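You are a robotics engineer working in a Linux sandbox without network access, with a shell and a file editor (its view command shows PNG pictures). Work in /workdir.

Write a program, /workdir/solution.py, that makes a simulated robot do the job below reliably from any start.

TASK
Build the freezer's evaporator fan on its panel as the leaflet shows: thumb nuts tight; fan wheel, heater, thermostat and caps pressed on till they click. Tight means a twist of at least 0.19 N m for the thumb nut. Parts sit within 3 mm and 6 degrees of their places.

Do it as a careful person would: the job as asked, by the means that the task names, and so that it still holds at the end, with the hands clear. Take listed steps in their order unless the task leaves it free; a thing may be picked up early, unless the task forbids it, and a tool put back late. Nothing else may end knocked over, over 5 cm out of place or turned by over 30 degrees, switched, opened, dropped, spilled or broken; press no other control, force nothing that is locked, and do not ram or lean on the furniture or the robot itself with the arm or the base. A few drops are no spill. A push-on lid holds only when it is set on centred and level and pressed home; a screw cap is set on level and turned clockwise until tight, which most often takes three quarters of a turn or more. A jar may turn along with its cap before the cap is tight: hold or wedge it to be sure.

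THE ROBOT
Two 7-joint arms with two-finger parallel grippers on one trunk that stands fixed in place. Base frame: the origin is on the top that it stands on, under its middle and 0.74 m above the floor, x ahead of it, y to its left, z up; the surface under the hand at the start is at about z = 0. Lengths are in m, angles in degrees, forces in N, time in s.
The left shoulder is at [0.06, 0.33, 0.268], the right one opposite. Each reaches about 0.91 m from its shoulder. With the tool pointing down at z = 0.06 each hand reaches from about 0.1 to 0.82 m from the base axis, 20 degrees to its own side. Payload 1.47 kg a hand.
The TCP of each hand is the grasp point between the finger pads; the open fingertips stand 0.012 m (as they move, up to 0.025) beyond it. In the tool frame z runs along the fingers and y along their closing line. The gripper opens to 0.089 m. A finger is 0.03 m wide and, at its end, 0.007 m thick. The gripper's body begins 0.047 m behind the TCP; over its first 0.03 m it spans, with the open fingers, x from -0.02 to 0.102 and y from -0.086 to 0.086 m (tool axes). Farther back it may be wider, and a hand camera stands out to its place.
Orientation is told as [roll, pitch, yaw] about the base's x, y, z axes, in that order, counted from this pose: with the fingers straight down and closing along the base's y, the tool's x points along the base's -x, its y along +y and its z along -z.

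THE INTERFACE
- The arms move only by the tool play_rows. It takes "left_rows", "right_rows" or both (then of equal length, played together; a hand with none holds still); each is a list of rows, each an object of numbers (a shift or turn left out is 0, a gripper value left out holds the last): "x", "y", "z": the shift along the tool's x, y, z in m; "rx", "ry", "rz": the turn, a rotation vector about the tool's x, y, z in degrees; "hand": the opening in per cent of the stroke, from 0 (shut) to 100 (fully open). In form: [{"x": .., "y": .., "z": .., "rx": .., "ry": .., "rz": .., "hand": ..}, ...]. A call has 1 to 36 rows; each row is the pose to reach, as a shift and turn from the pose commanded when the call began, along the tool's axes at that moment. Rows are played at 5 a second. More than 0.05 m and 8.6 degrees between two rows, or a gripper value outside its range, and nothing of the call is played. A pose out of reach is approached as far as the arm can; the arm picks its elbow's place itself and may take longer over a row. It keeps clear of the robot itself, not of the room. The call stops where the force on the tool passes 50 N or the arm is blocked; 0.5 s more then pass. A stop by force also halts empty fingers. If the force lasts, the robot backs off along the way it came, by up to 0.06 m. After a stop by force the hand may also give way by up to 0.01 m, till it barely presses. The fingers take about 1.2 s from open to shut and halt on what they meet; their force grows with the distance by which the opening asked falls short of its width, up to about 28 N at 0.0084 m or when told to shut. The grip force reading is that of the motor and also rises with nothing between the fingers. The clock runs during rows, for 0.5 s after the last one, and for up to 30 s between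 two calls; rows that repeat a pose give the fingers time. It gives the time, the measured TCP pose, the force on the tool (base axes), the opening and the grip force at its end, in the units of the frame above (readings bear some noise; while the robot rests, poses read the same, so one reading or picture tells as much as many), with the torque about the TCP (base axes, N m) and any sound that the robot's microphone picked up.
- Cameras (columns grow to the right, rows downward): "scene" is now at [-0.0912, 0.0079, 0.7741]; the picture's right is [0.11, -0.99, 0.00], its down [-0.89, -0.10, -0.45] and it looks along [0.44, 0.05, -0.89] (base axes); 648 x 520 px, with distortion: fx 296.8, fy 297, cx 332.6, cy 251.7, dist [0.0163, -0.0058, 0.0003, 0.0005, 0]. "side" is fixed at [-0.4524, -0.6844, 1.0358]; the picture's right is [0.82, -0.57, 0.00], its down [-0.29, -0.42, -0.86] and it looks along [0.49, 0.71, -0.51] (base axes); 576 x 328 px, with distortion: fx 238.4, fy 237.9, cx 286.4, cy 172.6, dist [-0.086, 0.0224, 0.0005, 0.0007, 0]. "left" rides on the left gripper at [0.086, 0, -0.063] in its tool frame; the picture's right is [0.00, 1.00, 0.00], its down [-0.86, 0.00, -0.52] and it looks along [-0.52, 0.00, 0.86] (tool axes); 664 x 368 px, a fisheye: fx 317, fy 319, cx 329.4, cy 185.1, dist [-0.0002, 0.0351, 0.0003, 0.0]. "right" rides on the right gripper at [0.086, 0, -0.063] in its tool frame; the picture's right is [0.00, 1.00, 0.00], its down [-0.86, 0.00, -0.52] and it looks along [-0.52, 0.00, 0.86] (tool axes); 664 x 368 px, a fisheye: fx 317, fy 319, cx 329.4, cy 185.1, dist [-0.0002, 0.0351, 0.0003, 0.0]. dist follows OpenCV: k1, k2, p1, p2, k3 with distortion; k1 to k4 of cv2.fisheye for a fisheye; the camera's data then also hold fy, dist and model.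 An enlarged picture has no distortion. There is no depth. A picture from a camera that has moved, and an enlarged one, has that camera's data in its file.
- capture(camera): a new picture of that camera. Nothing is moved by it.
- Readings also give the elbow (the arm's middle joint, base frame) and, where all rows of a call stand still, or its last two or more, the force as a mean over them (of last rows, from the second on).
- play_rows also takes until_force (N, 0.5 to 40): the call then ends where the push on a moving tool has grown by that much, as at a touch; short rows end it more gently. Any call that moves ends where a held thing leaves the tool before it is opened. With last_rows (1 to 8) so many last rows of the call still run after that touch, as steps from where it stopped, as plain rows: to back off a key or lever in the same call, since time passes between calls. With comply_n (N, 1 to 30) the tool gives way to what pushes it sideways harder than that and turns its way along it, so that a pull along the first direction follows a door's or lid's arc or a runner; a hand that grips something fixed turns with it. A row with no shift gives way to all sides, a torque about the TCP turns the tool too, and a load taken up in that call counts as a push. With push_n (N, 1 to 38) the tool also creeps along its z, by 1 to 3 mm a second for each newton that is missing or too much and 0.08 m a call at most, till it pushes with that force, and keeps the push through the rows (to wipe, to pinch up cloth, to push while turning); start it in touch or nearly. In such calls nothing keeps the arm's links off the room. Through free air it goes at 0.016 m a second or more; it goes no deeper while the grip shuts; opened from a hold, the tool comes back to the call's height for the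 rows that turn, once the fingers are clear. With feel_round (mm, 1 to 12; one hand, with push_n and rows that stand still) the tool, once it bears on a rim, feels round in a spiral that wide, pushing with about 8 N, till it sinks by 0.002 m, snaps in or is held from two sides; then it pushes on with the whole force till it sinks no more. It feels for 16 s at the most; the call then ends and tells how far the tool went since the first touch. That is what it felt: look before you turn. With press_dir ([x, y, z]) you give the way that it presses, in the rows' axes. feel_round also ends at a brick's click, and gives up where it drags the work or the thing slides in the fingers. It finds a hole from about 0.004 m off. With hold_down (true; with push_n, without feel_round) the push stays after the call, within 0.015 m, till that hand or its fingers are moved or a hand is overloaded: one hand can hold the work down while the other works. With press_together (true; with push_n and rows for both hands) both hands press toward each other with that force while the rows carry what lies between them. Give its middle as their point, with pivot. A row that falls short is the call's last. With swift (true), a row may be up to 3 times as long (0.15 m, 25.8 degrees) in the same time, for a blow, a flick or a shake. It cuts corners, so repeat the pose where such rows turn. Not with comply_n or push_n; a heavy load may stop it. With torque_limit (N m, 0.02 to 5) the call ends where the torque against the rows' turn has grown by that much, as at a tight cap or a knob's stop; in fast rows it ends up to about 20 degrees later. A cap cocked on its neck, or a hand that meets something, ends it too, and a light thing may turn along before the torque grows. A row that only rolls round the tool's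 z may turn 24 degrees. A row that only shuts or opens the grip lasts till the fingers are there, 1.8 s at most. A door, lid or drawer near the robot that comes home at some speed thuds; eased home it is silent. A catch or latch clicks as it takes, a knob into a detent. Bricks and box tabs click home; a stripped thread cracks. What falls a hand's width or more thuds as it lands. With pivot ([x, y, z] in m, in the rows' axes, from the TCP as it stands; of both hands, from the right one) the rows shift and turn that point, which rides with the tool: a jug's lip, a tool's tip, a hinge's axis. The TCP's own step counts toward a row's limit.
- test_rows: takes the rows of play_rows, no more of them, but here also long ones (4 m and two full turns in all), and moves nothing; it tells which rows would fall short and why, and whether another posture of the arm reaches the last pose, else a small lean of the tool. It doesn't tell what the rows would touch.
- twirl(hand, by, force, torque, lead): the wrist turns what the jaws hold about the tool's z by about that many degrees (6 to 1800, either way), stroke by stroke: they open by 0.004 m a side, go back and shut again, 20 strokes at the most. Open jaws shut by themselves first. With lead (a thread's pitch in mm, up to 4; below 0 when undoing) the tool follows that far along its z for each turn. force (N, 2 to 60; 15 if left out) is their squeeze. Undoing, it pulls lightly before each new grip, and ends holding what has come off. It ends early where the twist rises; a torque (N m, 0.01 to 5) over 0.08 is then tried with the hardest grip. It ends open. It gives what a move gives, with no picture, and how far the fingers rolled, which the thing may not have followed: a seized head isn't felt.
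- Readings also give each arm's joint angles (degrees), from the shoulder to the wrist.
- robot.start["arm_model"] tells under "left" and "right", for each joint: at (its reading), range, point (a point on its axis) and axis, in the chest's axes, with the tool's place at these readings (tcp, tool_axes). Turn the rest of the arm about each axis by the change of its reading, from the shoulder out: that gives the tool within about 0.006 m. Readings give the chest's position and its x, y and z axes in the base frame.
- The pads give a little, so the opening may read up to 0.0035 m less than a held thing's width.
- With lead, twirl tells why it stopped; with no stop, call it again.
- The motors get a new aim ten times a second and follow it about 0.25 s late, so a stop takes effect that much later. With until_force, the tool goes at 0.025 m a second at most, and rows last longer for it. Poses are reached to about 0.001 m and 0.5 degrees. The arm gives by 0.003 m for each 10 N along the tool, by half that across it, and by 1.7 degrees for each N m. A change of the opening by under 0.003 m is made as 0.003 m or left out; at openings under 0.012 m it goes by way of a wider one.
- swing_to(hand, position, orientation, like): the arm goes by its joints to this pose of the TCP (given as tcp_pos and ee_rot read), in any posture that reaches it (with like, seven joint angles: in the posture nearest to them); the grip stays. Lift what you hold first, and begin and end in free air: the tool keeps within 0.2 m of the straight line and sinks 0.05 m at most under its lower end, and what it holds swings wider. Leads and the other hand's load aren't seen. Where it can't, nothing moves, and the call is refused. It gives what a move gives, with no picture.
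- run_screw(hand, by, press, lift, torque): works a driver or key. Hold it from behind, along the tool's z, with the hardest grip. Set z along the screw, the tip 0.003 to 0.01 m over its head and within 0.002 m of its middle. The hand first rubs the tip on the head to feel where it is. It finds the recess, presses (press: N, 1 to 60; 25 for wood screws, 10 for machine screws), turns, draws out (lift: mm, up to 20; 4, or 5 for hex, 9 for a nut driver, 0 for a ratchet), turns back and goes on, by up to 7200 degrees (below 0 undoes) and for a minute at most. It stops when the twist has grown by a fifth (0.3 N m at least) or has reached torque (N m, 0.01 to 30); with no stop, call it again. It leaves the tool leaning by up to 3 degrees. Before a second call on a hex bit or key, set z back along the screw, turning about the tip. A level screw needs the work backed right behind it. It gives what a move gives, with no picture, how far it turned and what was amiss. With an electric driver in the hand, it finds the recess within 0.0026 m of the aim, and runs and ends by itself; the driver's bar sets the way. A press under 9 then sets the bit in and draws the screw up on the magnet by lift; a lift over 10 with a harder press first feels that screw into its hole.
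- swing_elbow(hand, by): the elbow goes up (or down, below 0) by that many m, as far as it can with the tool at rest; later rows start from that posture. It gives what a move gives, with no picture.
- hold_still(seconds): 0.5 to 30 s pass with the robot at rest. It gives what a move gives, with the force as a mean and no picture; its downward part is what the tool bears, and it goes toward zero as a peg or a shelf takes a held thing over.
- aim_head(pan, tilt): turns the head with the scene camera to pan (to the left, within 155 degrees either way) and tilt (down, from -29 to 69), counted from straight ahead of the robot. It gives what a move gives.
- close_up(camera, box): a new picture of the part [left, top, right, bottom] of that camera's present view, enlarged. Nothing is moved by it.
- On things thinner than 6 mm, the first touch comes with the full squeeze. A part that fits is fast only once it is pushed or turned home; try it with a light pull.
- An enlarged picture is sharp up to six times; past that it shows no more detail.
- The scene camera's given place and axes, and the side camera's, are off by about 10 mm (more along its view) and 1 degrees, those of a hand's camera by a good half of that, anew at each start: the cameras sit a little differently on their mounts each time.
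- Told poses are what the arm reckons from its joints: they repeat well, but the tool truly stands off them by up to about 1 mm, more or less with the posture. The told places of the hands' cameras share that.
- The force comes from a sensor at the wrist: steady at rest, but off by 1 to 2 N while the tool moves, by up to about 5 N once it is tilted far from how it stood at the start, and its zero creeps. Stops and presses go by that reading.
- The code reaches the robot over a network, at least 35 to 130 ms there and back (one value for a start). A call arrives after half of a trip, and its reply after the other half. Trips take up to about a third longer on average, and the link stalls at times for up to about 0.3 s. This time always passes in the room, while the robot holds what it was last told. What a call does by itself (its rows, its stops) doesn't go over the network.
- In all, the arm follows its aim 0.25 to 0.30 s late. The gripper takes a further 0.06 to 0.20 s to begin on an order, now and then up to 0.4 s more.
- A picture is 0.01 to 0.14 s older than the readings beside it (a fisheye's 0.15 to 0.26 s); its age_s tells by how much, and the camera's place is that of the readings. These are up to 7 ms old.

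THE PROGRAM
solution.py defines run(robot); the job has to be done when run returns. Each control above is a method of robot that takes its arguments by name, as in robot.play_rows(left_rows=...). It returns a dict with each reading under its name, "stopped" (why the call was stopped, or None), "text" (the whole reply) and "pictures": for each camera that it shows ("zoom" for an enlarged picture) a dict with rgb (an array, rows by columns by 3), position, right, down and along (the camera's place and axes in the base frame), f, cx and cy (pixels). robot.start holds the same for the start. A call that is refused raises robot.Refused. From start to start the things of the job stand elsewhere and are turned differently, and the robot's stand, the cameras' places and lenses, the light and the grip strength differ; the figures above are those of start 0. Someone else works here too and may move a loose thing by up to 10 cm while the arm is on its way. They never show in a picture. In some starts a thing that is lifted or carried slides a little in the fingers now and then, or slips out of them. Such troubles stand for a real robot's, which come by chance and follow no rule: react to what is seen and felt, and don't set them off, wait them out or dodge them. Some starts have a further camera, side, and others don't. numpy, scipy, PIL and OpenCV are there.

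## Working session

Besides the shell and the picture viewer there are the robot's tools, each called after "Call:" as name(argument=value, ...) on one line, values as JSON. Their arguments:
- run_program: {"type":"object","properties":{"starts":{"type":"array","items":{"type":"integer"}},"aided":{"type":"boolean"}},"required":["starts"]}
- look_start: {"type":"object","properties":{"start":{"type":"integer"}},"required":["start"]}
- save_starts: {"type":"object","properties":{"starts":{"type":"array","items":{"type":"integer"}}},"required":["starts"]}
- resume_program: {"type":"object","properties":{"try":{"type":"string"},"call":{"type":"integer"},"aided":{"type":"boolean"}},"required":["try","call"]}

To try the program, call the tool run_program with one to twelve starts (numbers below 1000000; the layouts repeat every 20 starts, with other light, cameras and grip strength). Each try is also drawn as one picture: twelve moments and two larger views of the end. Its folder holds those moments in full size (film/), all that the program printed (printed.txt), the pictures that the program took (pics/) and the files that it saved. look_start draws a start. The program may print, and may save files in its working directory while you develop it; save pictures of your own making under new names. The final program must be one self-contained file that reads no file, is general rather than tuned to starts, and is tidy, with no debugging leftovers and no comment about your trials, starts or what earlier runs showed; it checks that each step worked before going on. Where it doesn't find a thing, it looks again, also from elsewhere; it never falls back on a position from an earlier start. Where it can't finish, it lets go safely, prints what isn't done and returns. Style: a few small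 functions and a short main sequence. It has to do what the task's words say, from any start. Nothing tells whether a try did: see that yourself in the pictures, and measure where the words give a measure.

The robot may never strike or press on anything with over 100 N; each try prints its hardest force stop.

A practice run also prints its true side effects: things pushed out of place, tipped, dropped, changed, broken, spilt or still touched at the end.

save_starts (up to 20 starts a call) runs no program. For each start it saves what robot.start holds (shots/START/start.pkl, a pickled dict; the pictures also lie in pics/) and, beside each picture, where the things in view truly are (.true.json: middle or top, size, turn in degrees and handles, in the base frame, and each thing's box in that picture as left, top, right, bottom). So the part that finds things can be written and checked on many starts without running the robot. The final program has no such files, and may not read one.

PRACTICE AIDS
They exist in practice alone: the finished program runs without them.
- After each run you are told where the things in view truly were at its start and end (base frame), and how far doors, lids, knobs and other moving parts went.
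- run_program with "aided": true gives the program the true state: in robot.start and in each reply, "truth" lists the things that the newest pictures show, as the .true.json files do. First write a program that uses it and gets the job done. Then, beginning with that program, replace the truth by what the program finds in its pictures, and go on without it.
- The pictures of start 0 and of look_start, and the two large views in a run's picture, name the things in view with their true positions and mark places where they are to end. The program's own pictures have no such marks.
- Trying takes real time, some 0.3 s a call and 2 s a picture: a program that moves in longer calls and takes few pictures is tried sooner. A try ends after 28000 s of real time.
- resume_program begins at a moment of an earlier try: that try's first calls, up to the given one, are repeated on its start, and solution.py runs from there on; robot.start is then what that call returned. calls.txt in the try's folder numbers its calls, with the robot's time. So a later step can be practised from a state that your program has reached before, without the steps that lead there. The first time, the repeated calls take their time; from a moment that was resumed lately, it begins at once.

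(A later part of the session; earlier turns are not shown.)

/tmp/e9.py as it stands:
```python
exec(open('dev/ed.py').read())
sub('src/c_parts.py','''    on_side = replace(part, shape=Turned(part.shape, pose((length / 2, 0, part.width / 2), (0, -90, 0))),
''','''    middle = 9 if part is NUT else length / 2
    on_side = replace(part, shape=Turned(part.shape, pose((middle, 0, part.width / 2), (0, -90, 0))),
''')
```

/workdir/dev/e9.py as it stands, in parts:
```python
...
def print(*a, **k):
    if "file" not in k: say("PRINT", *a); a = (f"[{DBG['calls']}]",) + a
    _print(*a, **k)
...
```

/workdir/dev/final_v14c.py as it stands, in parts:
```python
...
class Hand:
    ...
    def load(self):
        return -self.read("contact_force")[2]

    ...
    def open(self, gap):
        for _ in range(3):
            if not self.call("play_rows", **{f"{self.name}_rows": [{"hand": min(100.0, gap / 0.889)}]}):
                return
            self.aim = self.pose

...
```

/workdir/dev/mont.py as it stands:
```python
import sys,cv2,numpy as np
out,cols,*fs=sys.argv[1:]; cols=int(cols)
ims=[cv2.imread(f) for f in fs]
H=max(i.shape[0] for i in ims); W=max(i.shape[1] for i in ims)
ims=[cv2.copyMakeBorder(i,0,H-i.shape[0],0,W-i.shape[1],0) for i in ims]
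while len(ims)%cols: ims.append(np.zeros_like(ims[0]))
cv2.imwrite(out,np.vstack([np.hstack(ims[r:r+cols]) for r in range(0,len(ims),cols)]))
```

```bash
cd /workdir; cat dev/raw.py dev/cand.py dev/lib.py dev/res.py dev/e9.py dev/e11.py dev/e13.py dev/mk.sh; tail -130 runs/059_start103/calls.txt | cut -c1-170 | head -40; ls runs/059_start103/pics | grep png | tr '\n' ' ' | tail -c 1500
```

```text
import sys,pickle,cv2,numpy as np
out,cols,*fs=sys.argv[1:]; cols=int(cols); ims=[]
for f in fs:
    r,c=f.split(':'); im=cv2.imdecode(pickle.load(open(f'/workdir/runs/{r}/v{int(c):04d}.pkl','rb'))['png'],1)
    cv2.putText(im,f,(5,18),0,.55,(0,255,255),1); ims.append(im)
H=max(i.shape[0] for i in ims); W=max(i.shape[1] for i in ims)
ims=[cv2.copyMakeBorder(i,0,H-i.shape[0],0,W-i.shape[1],0) for i in ims]
while len(ims)%cols: ims.append(np.zeros_like(ims[0]))
cv2.imwrite(out,np.vstack([np.hstack(ims[r:r+cols]) for r in range(0,len(ims),cols)])); print(W,H)
exec(open('/workdir/dev/lib.py').read())
import sys
def tiles_of(view):
    middle=view.tool[:2,3]
    pixels = view.project(np.c_[TILES, np.zeros(len(TILES))])[0] / view.rgb.shape[1::-1]
    return TILES[(np.abs(pixels - 0.5) < 0.6).all(1) & (np.hypot(*(TILES - middle).T) < 230)]
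name=sys.argv[1]; ims=[]
for f in sys.argv[2:]:
    r,c=f.split(':'); v=load(f'/workdir/runs/{r}/v{int(c):04d}.pkl'); b=v.bench; b.upset.add(name); b.failed=[]
    b.loose=[t for t in b.loose if t.part.name!=name]
    t0=time.time(); cs=candidates(v,b,name,tiles_of(v)); print(f,f'{time.time()-t0:.0f}s',len(cs))
    seen=[]
    for s,t in cs:
        if any(o.part.tilt==t.part.tilt and apart(o.pose,t.pose)<8 for o in seen): continue
        seen.append(t); fd=fit_loose(v,b,t)
        print('   ',round(s),'tilt',t.part.tilt,np.round(t.pose[:3,3]),round(yaw_of(t.pose)),round(tilt_of(t.pose)),fd and (round(fd.share,2),fd.count),b.has_room(t))
        if len(seen)>4: break
    ims.append(draw(v,[(t.part.shape,t.pose) for t in seen[:1]],up=1))
mont('viz/a.png',ims,3)
import glob,pickle,os
for _f in sorted(glob.glob('/workdir/src/[a-z]_*.py')): exec(compile(open(_f).read(),_f,'exec'))
np.set_printoptions(precision=2,suppress=True,linewidth=200)
def told(p):
    T=np.eye(4); T[:3,:3]=Rotation.from_matrix(np.c_[p['right'],p['down'],p['along']]).as_matrix(); T[:3,3]=np.array(p['position'])*1000; return T
def toolpose(st,h):
    T=np.eye(4); T[:3,:3]=Rotation.from_euler('xyz',st[h+'_ee_rot'],degrees=True).as_matrix()@np.diag([-1.,1,-1]); T[:3,3]=np.array(st[h+'_tcp_pos'])*1000; return T
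def draw(view,items,up=2,step=1.5,img=None):
    im=cv2.resize(view.rgb[...,::-1].astype(np.uint8),None,fx=up,fy=up,interpolation=cv2.INTER_CUBIC) if img is None else img
    for k,(s,T) in enumerate(items):
        P,px,n=view.edges(s,T,step,[it for j,it in enumerate(items) if j!=k])
        if not len(P): continue
        off,st=view.nearest_edges(px,n,2.5)
        for p,o,t in zip(px,off,st):
            cv2.circle(im,tuple(np.round(((p+.5)*up-.5)*16).astype(int)),12,(0,255,0) if t>0 and abs(o)<1.3 else (0,0,255),-1,cv2.LINE_AA,4)
    return im
def mont(out,ims,cols):
    ims=list(ims)
    while len(ims)%cols: ims.append(np.zeros_like(ims[0]))
    cv2.imwrite(out,np.vstack([np.hstack(ims[r:r+cols]) for r in range(0,len(ims),cols)]))
def refine(model,th,free,V,Ts,slack,reaches=(3,2,1.5,1,.7,.5,.4,.4),others=lambda i:(),shared=False,stepmm=1.5,thprior=3.):
    """joint fit of model numbers and poses"""
    th=dict(th); Ts=[T.copy() for T in Ts]; T0=[T.copy() for T in Ts]; nf=len(free); nv=1 if shared else len(V)
    for reach in reaches:
        H=np.zeros((nf+6*nv,)*2); g=np.zeros(nf+6*nv); S=model(th); Sd=[model({**th,k:th[k]+1e-4}) for k in free]; hits=[]
        for i,(v,T) in enumerate(zip(V,Ts)):
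            eye=moved(inverse(T),v.camera[:3,3]); P,Dn=S.edges(eye,stepmm)
            ok=~S.hides(P,eye,-.2); ok[ok]=v.shows(moved(T,P[ok]),others(i))
            X=moved(T,P[ok]); px,dep=v.project(X); al=unit(v.project(X+.1*Dn[ok]@T[:3,:3].T)[0]-px); n=np.c_[-al[:,1],al[:,0]]
            span=max(2.5,reach*v.lens[0,0]/np.median(dep)); off,st=v.nearest_edges(px,n,span)
            pull=np.array([((v.project(X+.01*a)[0]-px)*n).sum(1)/.01 for a in np.eye(3)]).T
            J=np.zeros((len(X),nf+6*nv)); o=nf+(0 if shared else 6*i)
            J[:,o:o+6]=np.c_[pull,np.radians(np.cross(X-T[:3,3],pull))]
            for k,s in enumerate(Sd):
                P2=s.edges(eye,stepmm)[0]
                if len(P2)==len(P): J[:,k]=(((P2-P)[ok]@T[:3,:3].T)*pull).sum(1)/1e-4
            w=np.minimum(st/8,1)/(1+(off/(.35*span))**2)/(.6*span)**2
            H+=J.T@(J*w[:,None]); g+=J.T@(w*off); hits.append(((st>0)&(abs(off)<1.3)).mean())
        H[:nf,:nf]+=np.eye(nf)/thprior**2
        for i in range(nv):
            o=nf+6*i; pr=np.diag(1/np.square(np.array(slack,float))); H[o:o+6,o:o+6]+=pr
            g[o:o+6]-=pr@np.r_[Ts[i][:3,3]-T0[i][:3,3],as_vector(Ts[i]@inverse(T0[i]))[3:]]
        d=np.linalg.solve(H,g)
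        for k,key in enumerate(free): th[key]+=d[k]
        for i in range(len(V)):
            o=nf+(0 if shared else 6*i); F=pose(Ts[i][:3,3]); Ts[i]=F@pose(d[o:o+3],d[o+3:o+6])@inverse(F)@Ts[i]
    sd=np.sqrt(np.diag(np.linalg.inv(H)))
    print(', '.join(f'{k}={th[k]:.2f}({s:.2f})' for k,s in zip(free,sd))); print('hits',np.round(hits,2))
    return th,Ts
_dbg=open('/workdir/dev/debug.py').read(); exec(_dbg[_dbg.index('def _unpack'):_dbg.index('def dump_state')])
def load(f):
    d=pickle.load(open(f,'rb')); L=d['lens']; st=d['state']
    b=Bench(); vars(b).update(_unpack(st['bench'])); hs=[_unpack(h) for h in st['hands']]
    h=min(hs,key=lambda h:apart(h['aim'],d['tool']))
    gap=max(d['gap'],h['part'].width) if h['part'] else d['gap']
    v=View(dict(rgb=cv2.imdecode(d['png'],1)[...,::-1],f=L[0,0],cx=L[0,2],cy=L[1,2]),d['camera'],[(Shape(bulk=gripper(gap)[:10]),d['tool'])])
    v.tool,v.bench,v.hand,v.file,v.gap=d['tool'],b,h,f,d['gap']
    v.held=[(h['part'].shape,d['tool']@h['held'])] if h['part'] else []
    return v
def logged(runs,pat):
    import re
    out=[]
    for r in runs:
        for l in open(f'/workdir/runs/{r}/log.txt'):
            m=re.match(r'\[(\d+) \d+s\]\s+fit (%s) ([\d.]+)/(\d+) \[(.*?)\]'%pat,l)
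            if m and os.path.exists(f'/workdir/runs/{r}/v{int(m[1]):04d}.pkl'):
                x=np.array(m[5].split(),float); out.append((f'/workdir/runs/{r}/v{int(m[1]):04d}.pkl',pose(x[:3],x[3:]),float(m[3])))
    return out
import sys,pickle,base64,zlib,subprocess
f,*exp=sys.argv[1:]
s=pickle.load(open(f,'rb')); s=s.get('state',s)
subprocess.run(['sh','dev/mk.sh',*exp])
open('solution.py','a').write('\nSTATE = pickle.loads(zlib.decompress(base64.b64decode(%r)))\n'%base64.b64encode(zlib.compress(pickle.dumps(s))))
print('call',s['calls'],'done',s['done'])

_run, _ready, _step, _seated, _print, _loose, _slide = run, get_ready, do_step, measure_seated, print, fit_loose, slide_on
def print(*a, **k):
    if "file" not in k: say("PRINT", *a); a = (f"[{DBG['calls']}]",) + a
    _print(*a, **k)
def get_ready(hands, bench):
    if STATE: return load_state(STATE, bench, hands)
    DBG["fits"] = False; _ready(hands, bench); DBG["fits"] = True
    say("mounts", [as_vector(h.mount @ inverse(MOUNT)) for h in hands], as_vector(bench.panel), [p.name for p in bench.missing()])
def do_step(hands, bench, step):
    k = [i for i, s in enumerate(STEPS) if s is step][0]
    if k < len(bench.done) or k >= LAST: return
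    say("=====", k, step.part.name); keep(k); _step(hands, bench, step)
def measure_seated(hand, bench, step, seat, *a):
    off = _seated(hand, bench, step, seat, *a)
    if off is None: return say("SEATED", step.part.name, "none")
    c = (inverse(bench.panel @ seat) @ hand.pose)[:3, :3]
    say("SEATED", step.part.name, as_vector(off), "tool", c.T @ off[:3, 3]); return off
def slide_on(hand, bench, step, seat):
    try: _slide(hand, bench, step, seat)
    finally: hand.part and say("HEIGHT", step.part.name, round(height(hand, bench) - seat[2, 3], 2))
_sightings = sightings
def sightings(view, bench, part, tiles):
    was, DBG["fits"] = DBG.get("fits", True), False
    seen = list(_sightings(view, bench, part, tiles)); DBG["fits"] = was
    if seen: say("SEEN", part.name, "tilt", part.tilt, *[f"{s:.0f}@{np.round(t.pose[:3, 3])}" for s, t in seen[:6]])
    return seen
_arrive = arrive
def arrive(hand, goals, solids, *a):
    k = _arrive(hand, goals, solids, *a); say("CROWD", round(crowding(*goals[k][:2], solids)), "dislike", round(goals[k][2]), "lean", round(180 - tilt_of(goals[k][0]))); return k
LAST = 20
_fl = fit_loose
def fit_loose(*a, **k):
    was, DBG["fits"] = DBG.get("fits", True), False
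    f = _fl(*a, **k); DBG["fits"] = was
    if was and f and apart(a[0].camera, f.pose) < 215: say("   fit", a[2].part.name + "~" * bool(a[2].part.tilt), f"{f.share:.2f}/{f.count}", as_vector(f.pose), "tilt", round(tilt_of(f.pose)))
    return f
def run(robot):
    try: _run(Spy(robot))
    except Exception as e:
        import traceback; say("CRASH", traceback.format_exc()); _print("CRASH", repr(e)[:150])
    finally: _flush(); say("END", f"cpu {time.process_time():.0f}")

# practice only: lets parts fall at random moments of the carry
RNG = np.random.default_rng()
DROPS = {}
def plan_drops():
    ks = [k for k in range(20) if RNG.random() < CHANCE.get(STEPS[k].part.name, SMALL)]
    DROPS.update({k: str(RNG.choice(["lift", "path", "over", "high", "low"], p=MOMENTS if k != 15 else [0, .55, .3, .1, .05])) for k in ks}); _print("DROPS", DROPS); say("DROPS", DROPS)
CHANCE, SMALL, MOMENTS = {"motor": .1, "strap": .1, "spacer": .3, "bush": .3, "thumb nut": .9, "fan wheel": .1, "thermostat": .5, "heater": .2, "guard": .2}, .15, [.85, .06, .03, .03, .03]
def let_fall(hand, bench, when):
    k = len(bench.done)
    if DROPS.get(k) != when: return
    del DROPS[k]; part, hand.part = hand.part, None; bench.upset.add(part.name)
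    say("DROP", k, part.name, when, as_vector(inverse(bench.panel) @ hand.pose @ hand.held)); hand.open(part.width + 3)
    hand.robot.hold_still(seconds=0.5); hand.part = part; hand.grip(part); keep(f"{k}d")
_arr, _mh = arrive_over_seat, measure_held
def arrive_over_seat(hand, bench, step):
    if hand.part and DROPS.get(len(bench.done)) == "lift":
        back = hand.aim; hand.lift(-RNG.uniform(0, 130)); let_fall(hand, bench, "lift"); hand.move(back)
    start = hand.pose; seat = _arr(hand, bench, step)
    if hand.part:
        if DROPS.get(len(bench.done)) == "path":
            T = hand.aim.copy(); f = RNG.uniform(0.05, 0.55); T[:2, 3] += f * (start - T)[:2, 3]; back = hand.aim; hand.move(T)
            let_fall(hand, bench, "path"); hand.move(back)
        let_fall(hand, bench, "over")
    return seat
def measure_held(hand, bench):
    step = STEPS[len(bench.done)]; above = height(hand, bench) - max(step.entry, step.shaft)
    if hand.part is step.part and above < 35: let_fall(hand, bench, "high" if above > 15 else "low")
    return _mh(hand, bench)
_ready2 = get_ready
def get_ready(hands, bench):
    _ready2(hands, bench)
    if not STATE or REPLAN: plan_drops()
REPLAN = False
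_listen, _survey = Hand.listen, survey
def listen(self, reply):
    t = reply.get("truth")
    if t: DBG["truth"] = t["things"] if isinstance(t, dict) else t
    return _listen(self, reply)
Hand.listen = listen
def survey(hand, bench):
    _survey(hand, bench); k = len(bench.done)
    if k < 20 and STEPS[k].part.name in bench.upset:
        say("TRUTH", *[f"{[round(1000 * c) for c in t['centre']]}/{t['tilt']}" for t in DBG.get("truth", []) if STEPS[k].part.name.split()[-1] in str(t.get("name", ""))])
_step2 = do_step
def do_step(hands, bench, step):
    try: _step2(hands, bench, step)
    except Trouble as e:
        k = len(bench.done); print("FAILED", k, e)
        if k < 6 or k == 15 or any(h.part for h in hands): raise
        bench.done.append(step); bench.loose = [t for t in bench.loose if t.part.name != step.part.name]

# practice only: lets the guard fall again and again (needs e11)
SMALL, CHANCE, MOMENTS = .03, {"motor": .3, "strap": .3, "spacer": .1, "bush": .4, "thumb nut": .4, "fan wheel": .25, "thermostat": .15, "heater": .15, "guard": 0, "grommet": .25}, [.4, .45, .1, .03, .02]
ROUNDS, PENDING, BEGAN = 2, [], time.time()
_survey4 = survey
def survey(hand, bench):
    if time.time() - BEGAN > 48 * 60: raise RuntimeError("time is up")
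    _survey4(hand, bench)
_arr3 = arrive_over_seat
def arrive_over_seat(hand, bench, step):
    seat = _arr3(hand, bench, step)
    if hand.part is GUARD and PENDING:
        PENDING.pop(); origin = next(t.pose for t in bench.taken if t.part is GUARD)
        back = hand.aim; way = (origin - bench.panel)[:2, 3]; far = RNG.uniform(35, 110)
        T = upright(*(back[:2, 3] + far * unit(way) + RNG.uniform(-25, 25, 2)), CARRY, yaw_of(back @ DOWN) + RNG.uniform(-40, 40)) @ DOWN
        hand.move(T); DROPS[15] = "g"; let_fall(hand, bench, "g"); hand.move(back)
    return seat
_step3 = do_step
def do_step(hands, bench, step):
    if step is not STEPS[15] or len(bench.done) != 15: return _step3(hands, bench, step)
    for k in range(ROUNDS):
        PENDING[:] = [1]; print("ROUND", k); keep(f"r{k}")
        _step3(hands, bench, step)
        if k < ROUNDS - 1:
            bench.done.pop(); bench.failed = []; bench.upset.discard("guard")
            bench.loose.append(Thing(GUARD, bench.panel @ step.seat, urgent=True))
cd /workdir; cat src/[a-z]_*.py dev/debug.py "$@" > solution.py
522 1264.5 s play_rows
523 1266.3 s play_rows
524 1267.9 s play_rows
525 1268.1 s close_up
526 1280.3 s swing_to
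527 1280.3 s test_rows
528 1280.6 s close_up
529 1282.2 s play_rows
530 1289.0 s play_rows
531 1289.2 s close_up
532 1292.2 s play_rows
533 1293.6 s play_rows
534 1295.0 s play_rows
535 1296.7 s play_rows
536 1298.5 s play_rows
537 1298.8 s close_up
538 1308.2 s swing_to
539 1313.6 s swing_to
540 1313.7 s test_rows
541 1314.0 s close_up
542 1315.8 s play_rows
543 1322.6 s play_rows
544 1322.8 s close_up
545 1325.6 s play_rows
546 1327.0 s play_rows
547 1328.4 s play_rows
548 1330.0 s play_rows
549 1331.6 s play_rows
550 1332.0 s close_up
551 1340.6 s swing_to
552 1346.1 s swing_to
553 1346.2 s test_rows
554 1346.6 s close_up
555 1349.0 s play_rows
556 1355.8 s play_rows
557 1356.0 s close_up
558 1359.0 s play_rows
559 1360.4 s play_rows
560 1361.8 s play_rows
561 1363.6 s play_rows
.png 259_zoom.png 262_zoom.png 265_zoom.png 276_zoom.png 277_zoom.png 279_zoom.png 280_zoom.png 282_zoom.png 283_zoom.png 290_zoom.png 291_zoom.png 295_zoom.png 296_zoom.png 300_zoom.png 301_zoom.png 305_zoom.png 306_zoom.png 309_zoom.png 310_zoom.png 314_zoom.png 315_zoom.png 324_zoom.png 327_zoom.png 330_zoom.png 341_zoom.png 342_zoom.png 344_zoom.png 345_zoom.png 347_zoom.png 348_zoom.png 354_zoom.png 355_zoom.png 359_zoom.png 360_zoom.png 364_zoom.png 365_zoom.png 369_zoom.png 370_zoom.png 373_zoom.png 374_zoom.png 377_zoom.png 378_zoom.png 389_zoom.png 392_zoom.png 395_zoom.png 405_zoom.png 410_zoom.png 413_zoom.png 419_zoom.png 422_zoom.png 425_zoom.png 431_zoom.png 436_zoom.png 439_zoom.png 445_zoom.png 449_zoom.png 452_zoom.png 459_zoom.png 462_zoom.png 465_zoom.png 471_zoom.png 474_zoom.png 478_zoom.png 484_zoom.png 488_zoom.png 491_zoom.png 497_zoom.png 502_zoom.png 505_zoom.png 511_zoom.png 514_zoom.png 517_zoom.png 523_zoom.png 527_zoom.png 530_zoom.png 536_zoom.png 540_zoom.png 543_zoom.png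 549_zoom.png 554_zoom.png 557_zoom.png 563_zoom.png 566_zoom.png 569_zoom.png 575_zoom.png 578_zoom.png 582_zoom.png 588_zoom.png 592_zoom.png 595_zoom.png 601_zoom.png 605_zoom.png 608_zoom.png 615_zoom.png 618_zoom.png 621_zoom.png 627_zoom.png 630_zoom.png 633_zoom.png 639_zoom.png 644_zoom.png 647_zoom.png 653_zoom.png 657_zoom.png 660_zoom.png 666_zoom.png 669_zoom.png 672_zoom.png 679_zoom.png 682_zoom.png 685_zoom.png 691_zoom.png 695_zoom.png 698_zoom.png 704_zoom.png 
```

```bash
cd /workdir; ls runs/059_start100/pics | grep png | tr '\n' ' ' | tail -c 900; echo; tail -110 runs/059_start100/calls.txt | cut -c1-150
```

```text
ng 518_zoom.png 521_zoom.png 524_zoom.png 529_zoom.png 530_zoom.png 532_zoom.png 533_zoom.png 535_zoom.png 536_zoom.png 541_zoom.png 544_zoom.png 545_zoom.png 555_zoom.png 558_zoom.png 561_zoom.png 573_zoom.png 574_zoom.png 581_zoom.png 584_zoom.png 585_zoom.png 591_zoom.png 592_zoom.png 594_zoom.png 603_zoom.png 606_zoom.png 609_zoom.png 620_zoom.png 621_zoom.png 623_zoom.png 624_zoom.png 626_zoom.png 627_zoom.png 632_zoom.png 635_zoom.png 636_zoom.png 639_zoom.png 641_zoom.png 643_zoom.png 645_zoom.png 647_zoom.png 649_zoom.png 652_zoom.png 654_zoom.png 656_zoom.png 658_zoom.png 661_zoom.png 663_zoom.png 665_zoom.png 667_zoom.png 669_zoom.png 671_zoom.png 673_zoom.png 675_zoom.png 677_zoom.png 680_zoom.png 682_zoom.png 684_zoom.png 686_zoom.png 688_zoom.png 691_zoom.png 693_zoom.png 695_zoom.png 697_zoom.png 699_zoom.png 701_zoom.png 703_zoom.png 705_zoom.png 708_zoom.png 710_zoom.png 
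549 1148.3 s swing_to
550 1149.9 s swing_to
551 1151.5 s swing_to
552 1153.4 s swing_to
553 1153.4 s test_rows
554 1153.7 s close_up
555 1157.9 s play_rows
556 1166.4 s play_rows
557 1166.7 s close_up
558 1170.9 s play_rows
559 1172.1 s play_rows
560 1172.3 s close_up
561 1174.6 s play_rows
562 1176.3 s play_rows
563 1179.4 s swing_to
564 1181.1 s swing_to
565 1182.8 s swing_to
566 1184.5 s swing_to
567 1186.3 s swing_to
568 1188.2 s swing_to
569 1188.3 s test_rows
570 1188.5 s close_up
571 1188.9 s close_up
572 1190.3 s play_rows
573 1190.5 s close_up
574 1190.8 s close_up
575 1192.6 s play_rows
576 1192.9 s close_up
577 1193.2 s close_up
578 1194.9 s play_rows
579 1197.0 s play_rows
580 1199.6 s play_rows
581 1201.6 s play_rows
582 1201.8 s close_up
583 1202.9 s play_rows
584 1204.3 s play_rows
585 1204.5 s close_up
586 1204.9 s close_up
587 1206.2 s play_rows
588 1207.7 s swing_to
589 1208.0 s close_up
590 1212.7 s swing_to
591 1213.0 s close_up
592 1218.0 s swing_to
593 1218.2 s close_up
594 1223.3 s swing_to
595 1223.6 s close_up
596 1228.4 s swing_to
597 1228.6 s close_up
598 1233.8 s swing_to
599 1234.1 s close_up
600 1241.3 s swing_to
601 1241.6 s close_up
602 1246.6 s swing_to
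603 1246.8 s close_up
604 1255.0 s swing_to
605 1255.3 s close_up
606 1261.0 s swing_to
607 1261.2 s close_up
608 1264.2 s swing_to
609 1266.0 s swing_to
610 1266.2 s close_up
611 1270.1 s swing_to
612 1270.4 s close_up
613 1274.3 s swing_to
614 1274.5 s close_up
615 1279.1 s swing_to
616 1279.3 s close_up
617 1283.8 s swing_to
618 1284.1 s close_up
619 1292.0 s swing_to
620 1292.3 s close_up
621 1297.7 s swing_to
622 1298.0 s close_up
623 1302.2 s swing_to
624 1302.4 s close_up
625 1305.8 s swing_to
626 1306.1 s close_up
627 1310.2 s swing_to
628 1310.4 s close_up
629 1315.0 s swing_to
630 1315.3 s close_up
631 1319.4 s swing_to
632 1319.7 s close_up
633 1327.3 s swing_to
634 1327.6 s close_up
635 1333.1 s swing_to
636 1333.3 s close_up
637 1336.1 s swing_to
638 1338.2 s swing_to
639 1338.5 s close_up
640 1342.9 s swing_to
641 1343.2 s close_up
642 1347.8 s swing_to
643 1348.1 s close_up
644 1353.1 s swing_to
645 1353.4 s close_up
646 1358.2 s swing_to
647 1358.4 s close_up
648 1363.5 s swing_to
649 1363.7 s close_up
650 1371.4 s swing_to
651 1371.6 s close_up
652 1377.0 s swing_to
653 1377.2 s close_up
654 1385.0 s swing_to
655 1385.3 s close_up
656 1390.7 s swing_to
657 1391.0 s close_up
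658 1393.7 s swing_to
```

```bash
cd /workdir; p=runs/059_start103/pics; python3 dev/mont.py viz/a.png 3 $p/395_zoom.png $p/405_zoom.png $p/410_zoom.png $p/413_zoom.png $p/419_zoom.png $p/425_zoom.png;  p=runs/059_start100/pics; python3 dev/mont.py viz/b.png 4 $p/643_zoom.png $p/645_zoom.png $p/647_zoom.png $p/649_zoom.png $p/652_zoom.png $p/654_zoom.png $p/656_zoom.png $p/658_zoom.png $p/661_zoom.png $p/663_zoom.png $p/665_zoom.png $p/667_zoom.png; ls runs/059_start100/film
```

```text
00_0s.png
01_58s.png
02_94s.png
03_132s.png
04_193s.png
05_274s.png
06_342s.png
07_568s.png
08_858s.png
09_1114s.png
10_1241s.png
11_1394s.png
```

View /workdir/viz/a.png

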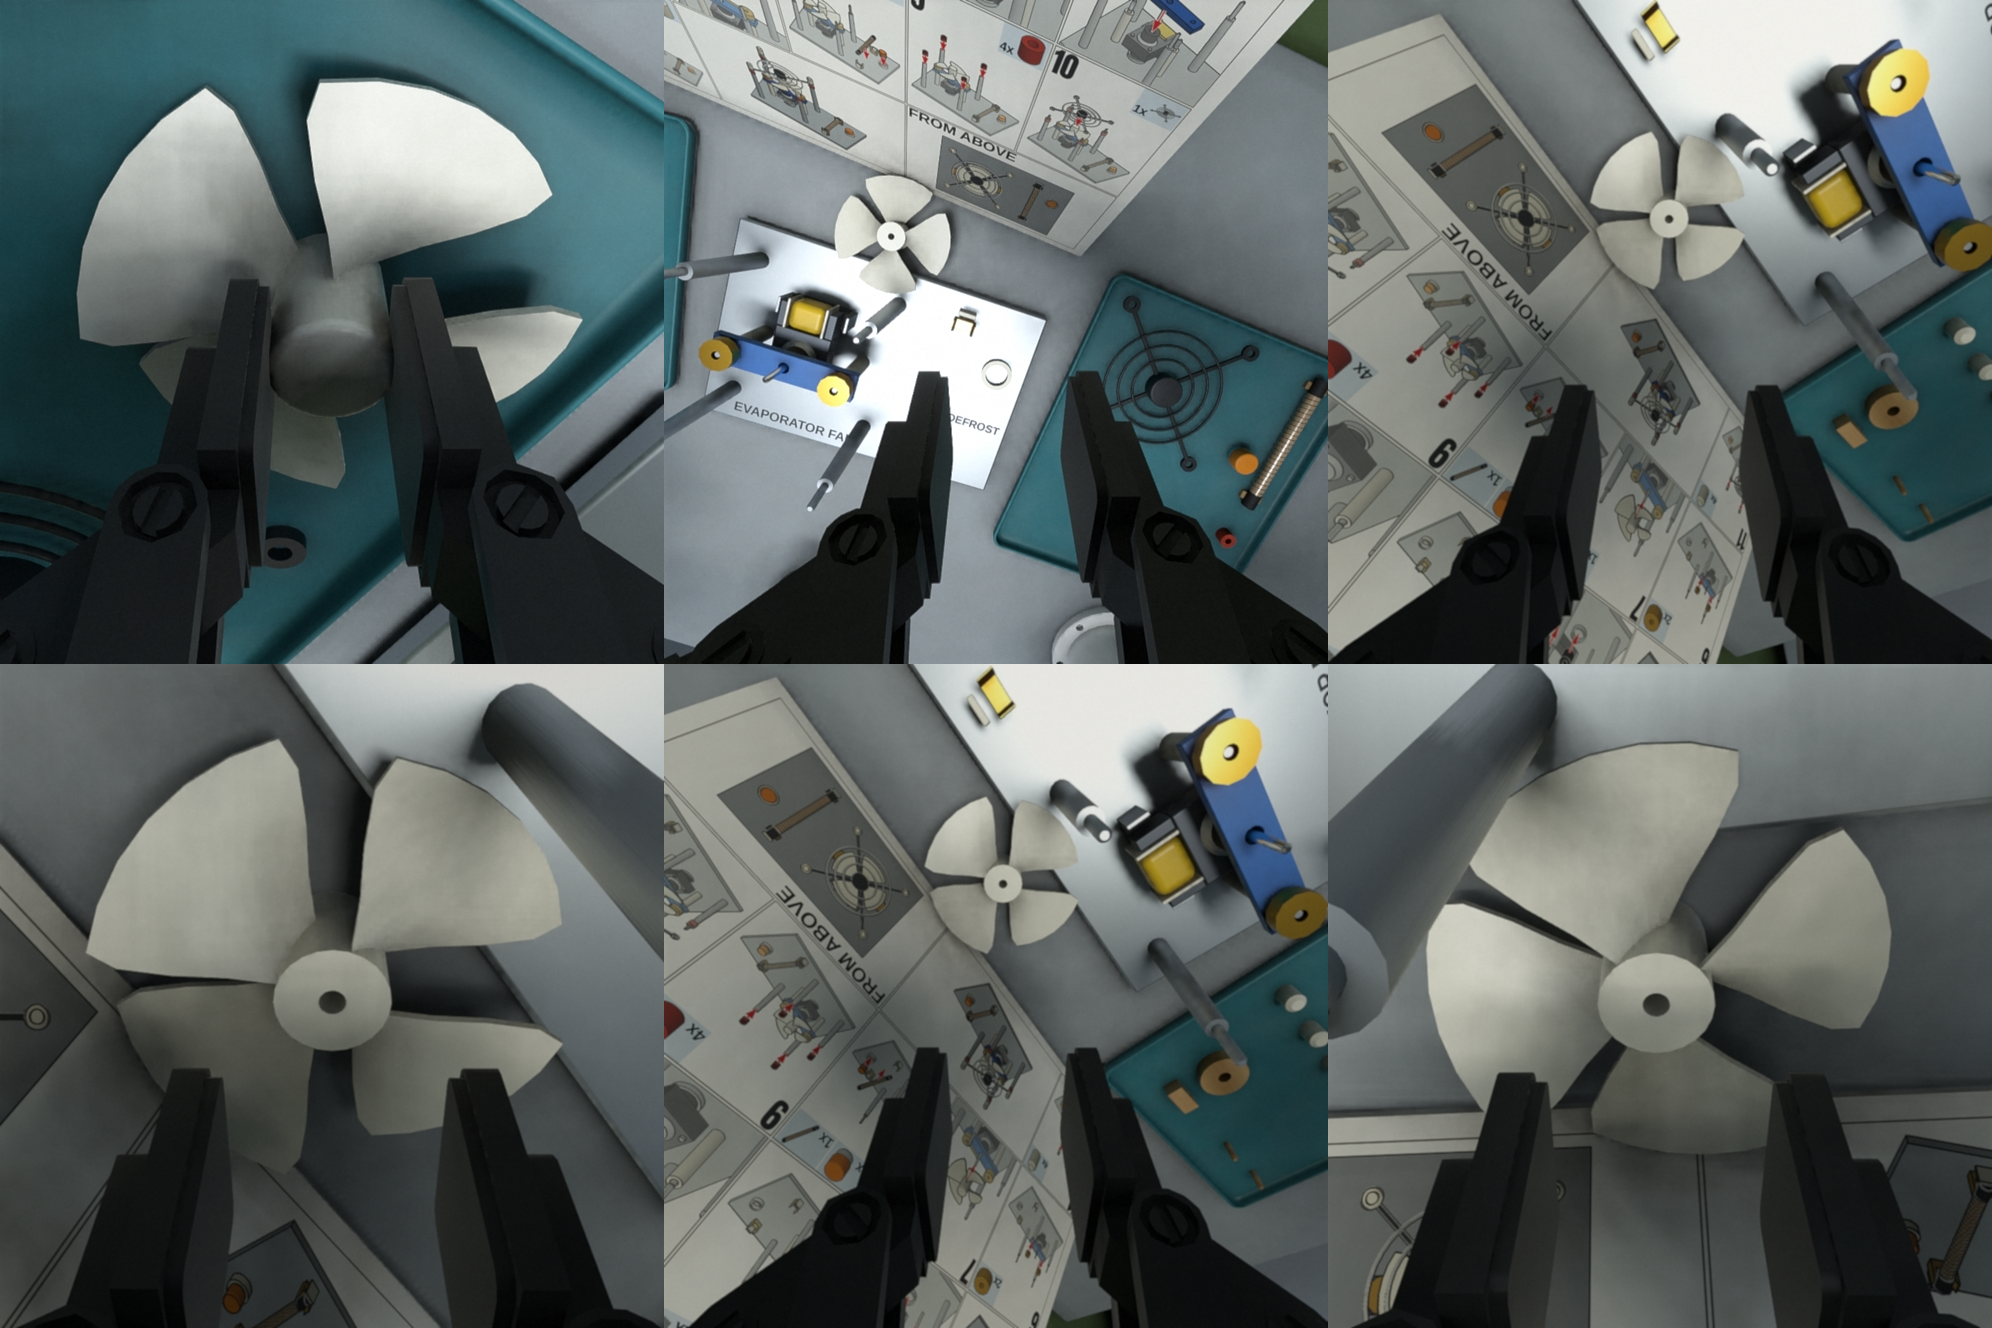

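View /workdir/viz/b.png

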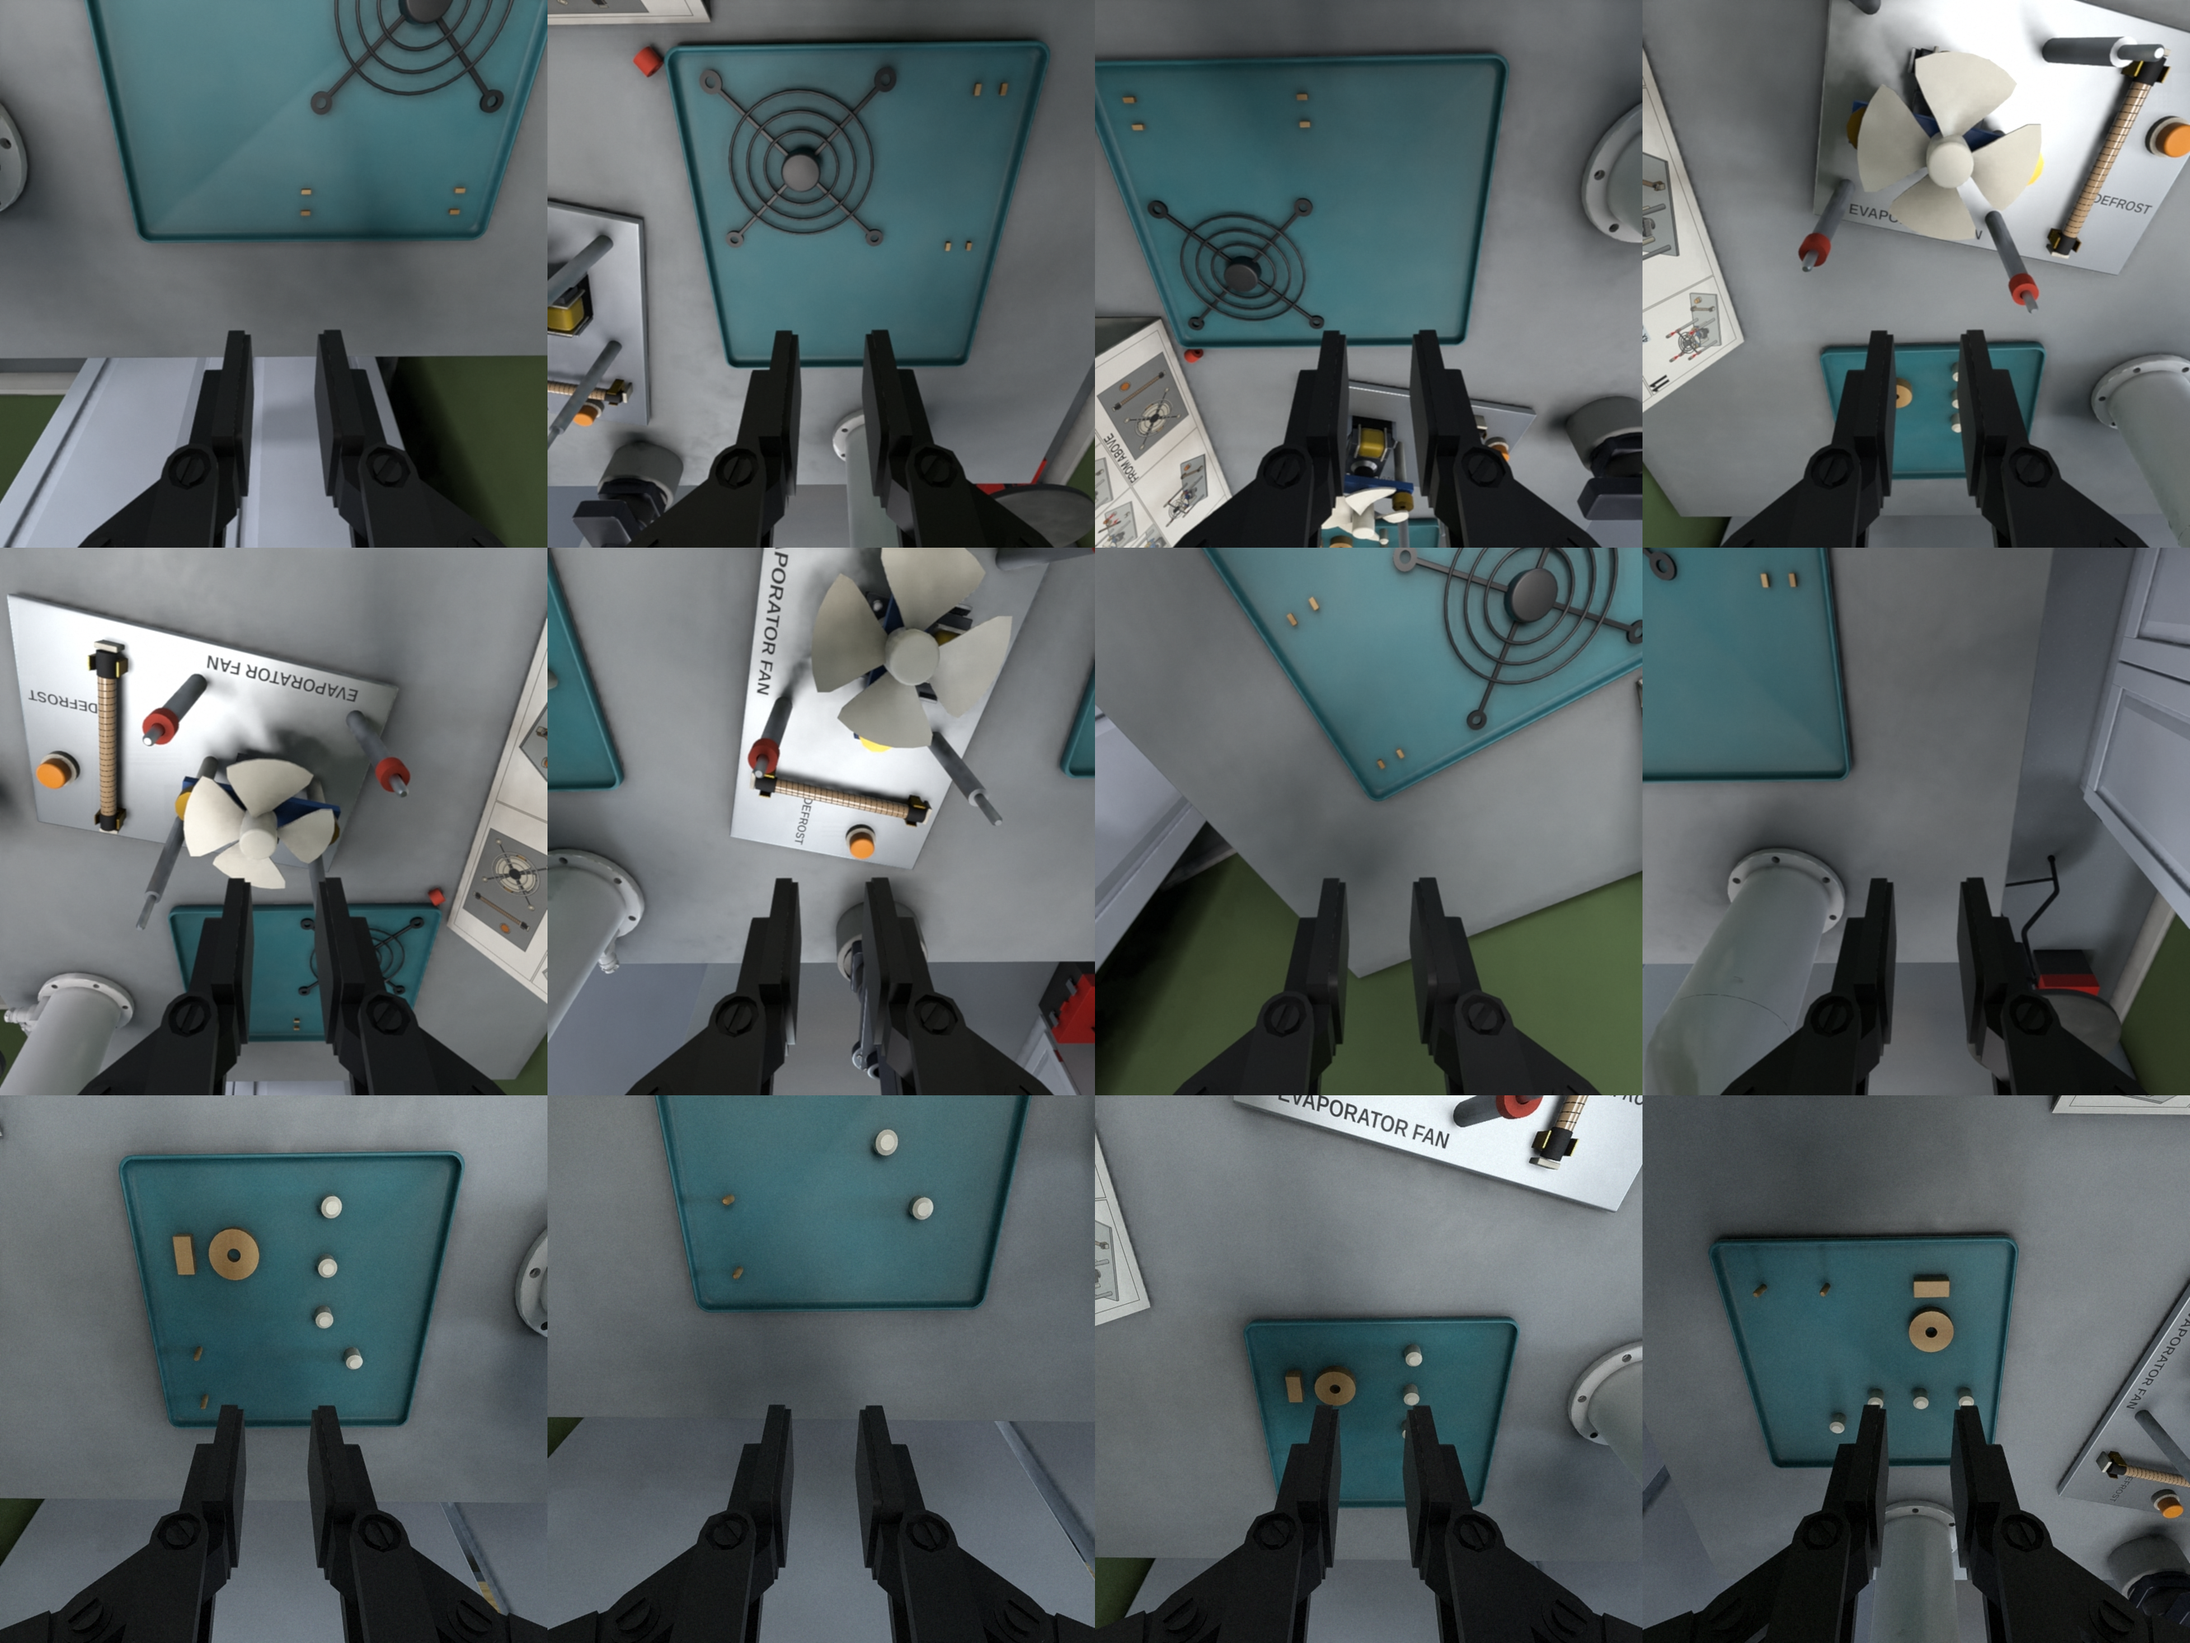

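```bash
cd /workdir; ls runs/058_start6 | tr '\n' ' ' | head -c 600; echo; python3 dev/raw.py viz/a.png 4 $(for s in 6 4 9; do for f in $(ls runs/058_start$s/v00*.pkl | head -5 | tail -4); do b=$(basename $f .pkl); echo 058_start$s:$((10#${b#v})); done; done); python3 - <<'E'
import json,glob
f=sorted(glob.glob('/workdir/shots/*/pics/*scene*.true.json'))[0]; d=json.load(open(f)); print(f); print([t.get('name') for t in (d['things'] if isinstance(d,dict) else d)])
E
```

```text
calls.txt film film.png log.txt pics printed.txt s_0.pkl s_1.pkl s_10.pkl s_11.pkl s_11d.pkl s_12.pkl s_13.pkl s_14.pkl s_15.pkl s_16.pkl s_17.pkl s_18.pkl s_19.pkl s_2.pkl s_3.pkl s_4.pkl s_5.pkl s_6.pkl s_7.pkl s_8.pkl s_9.pkl s_r0.pkl s_r1.pkl solution.py v0003.jpg v0003.pkl v0005.jpg v0005.pkl v0007.jpg v0007.pkl v0009.jpg v0009.pkl v0011.jpg v0011.pkl v0013.jpg v0013.pkl v0016.jpg v0016.pkl v0018.jpg v0018.pkl v0020.jpg v0020.pkl v0022.jpg v0022.pkl v0024.jpg v0024.pkl v0027.jpg v0027.pkl v0030.jpg v0030.pkl v0033.jpg v0033.pkl v0038.jpg v0038.pkl v0039.jpg v0039.pkl v0041.jpg v0041.pkl v
664 664
/workdir/shots/0/pics/000_scene.true.json
['fan panel', 'motor bush', 'motor bush', 'fan motor', 'long spacer', 'long spacer', 'motor strap', 'fan guard', 'red grommet', 'red grommet', 'red grommet', 'red grommet', 'thumb nut', 'thumb nut', 'evaporator fan wheel', 'push cap']
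```

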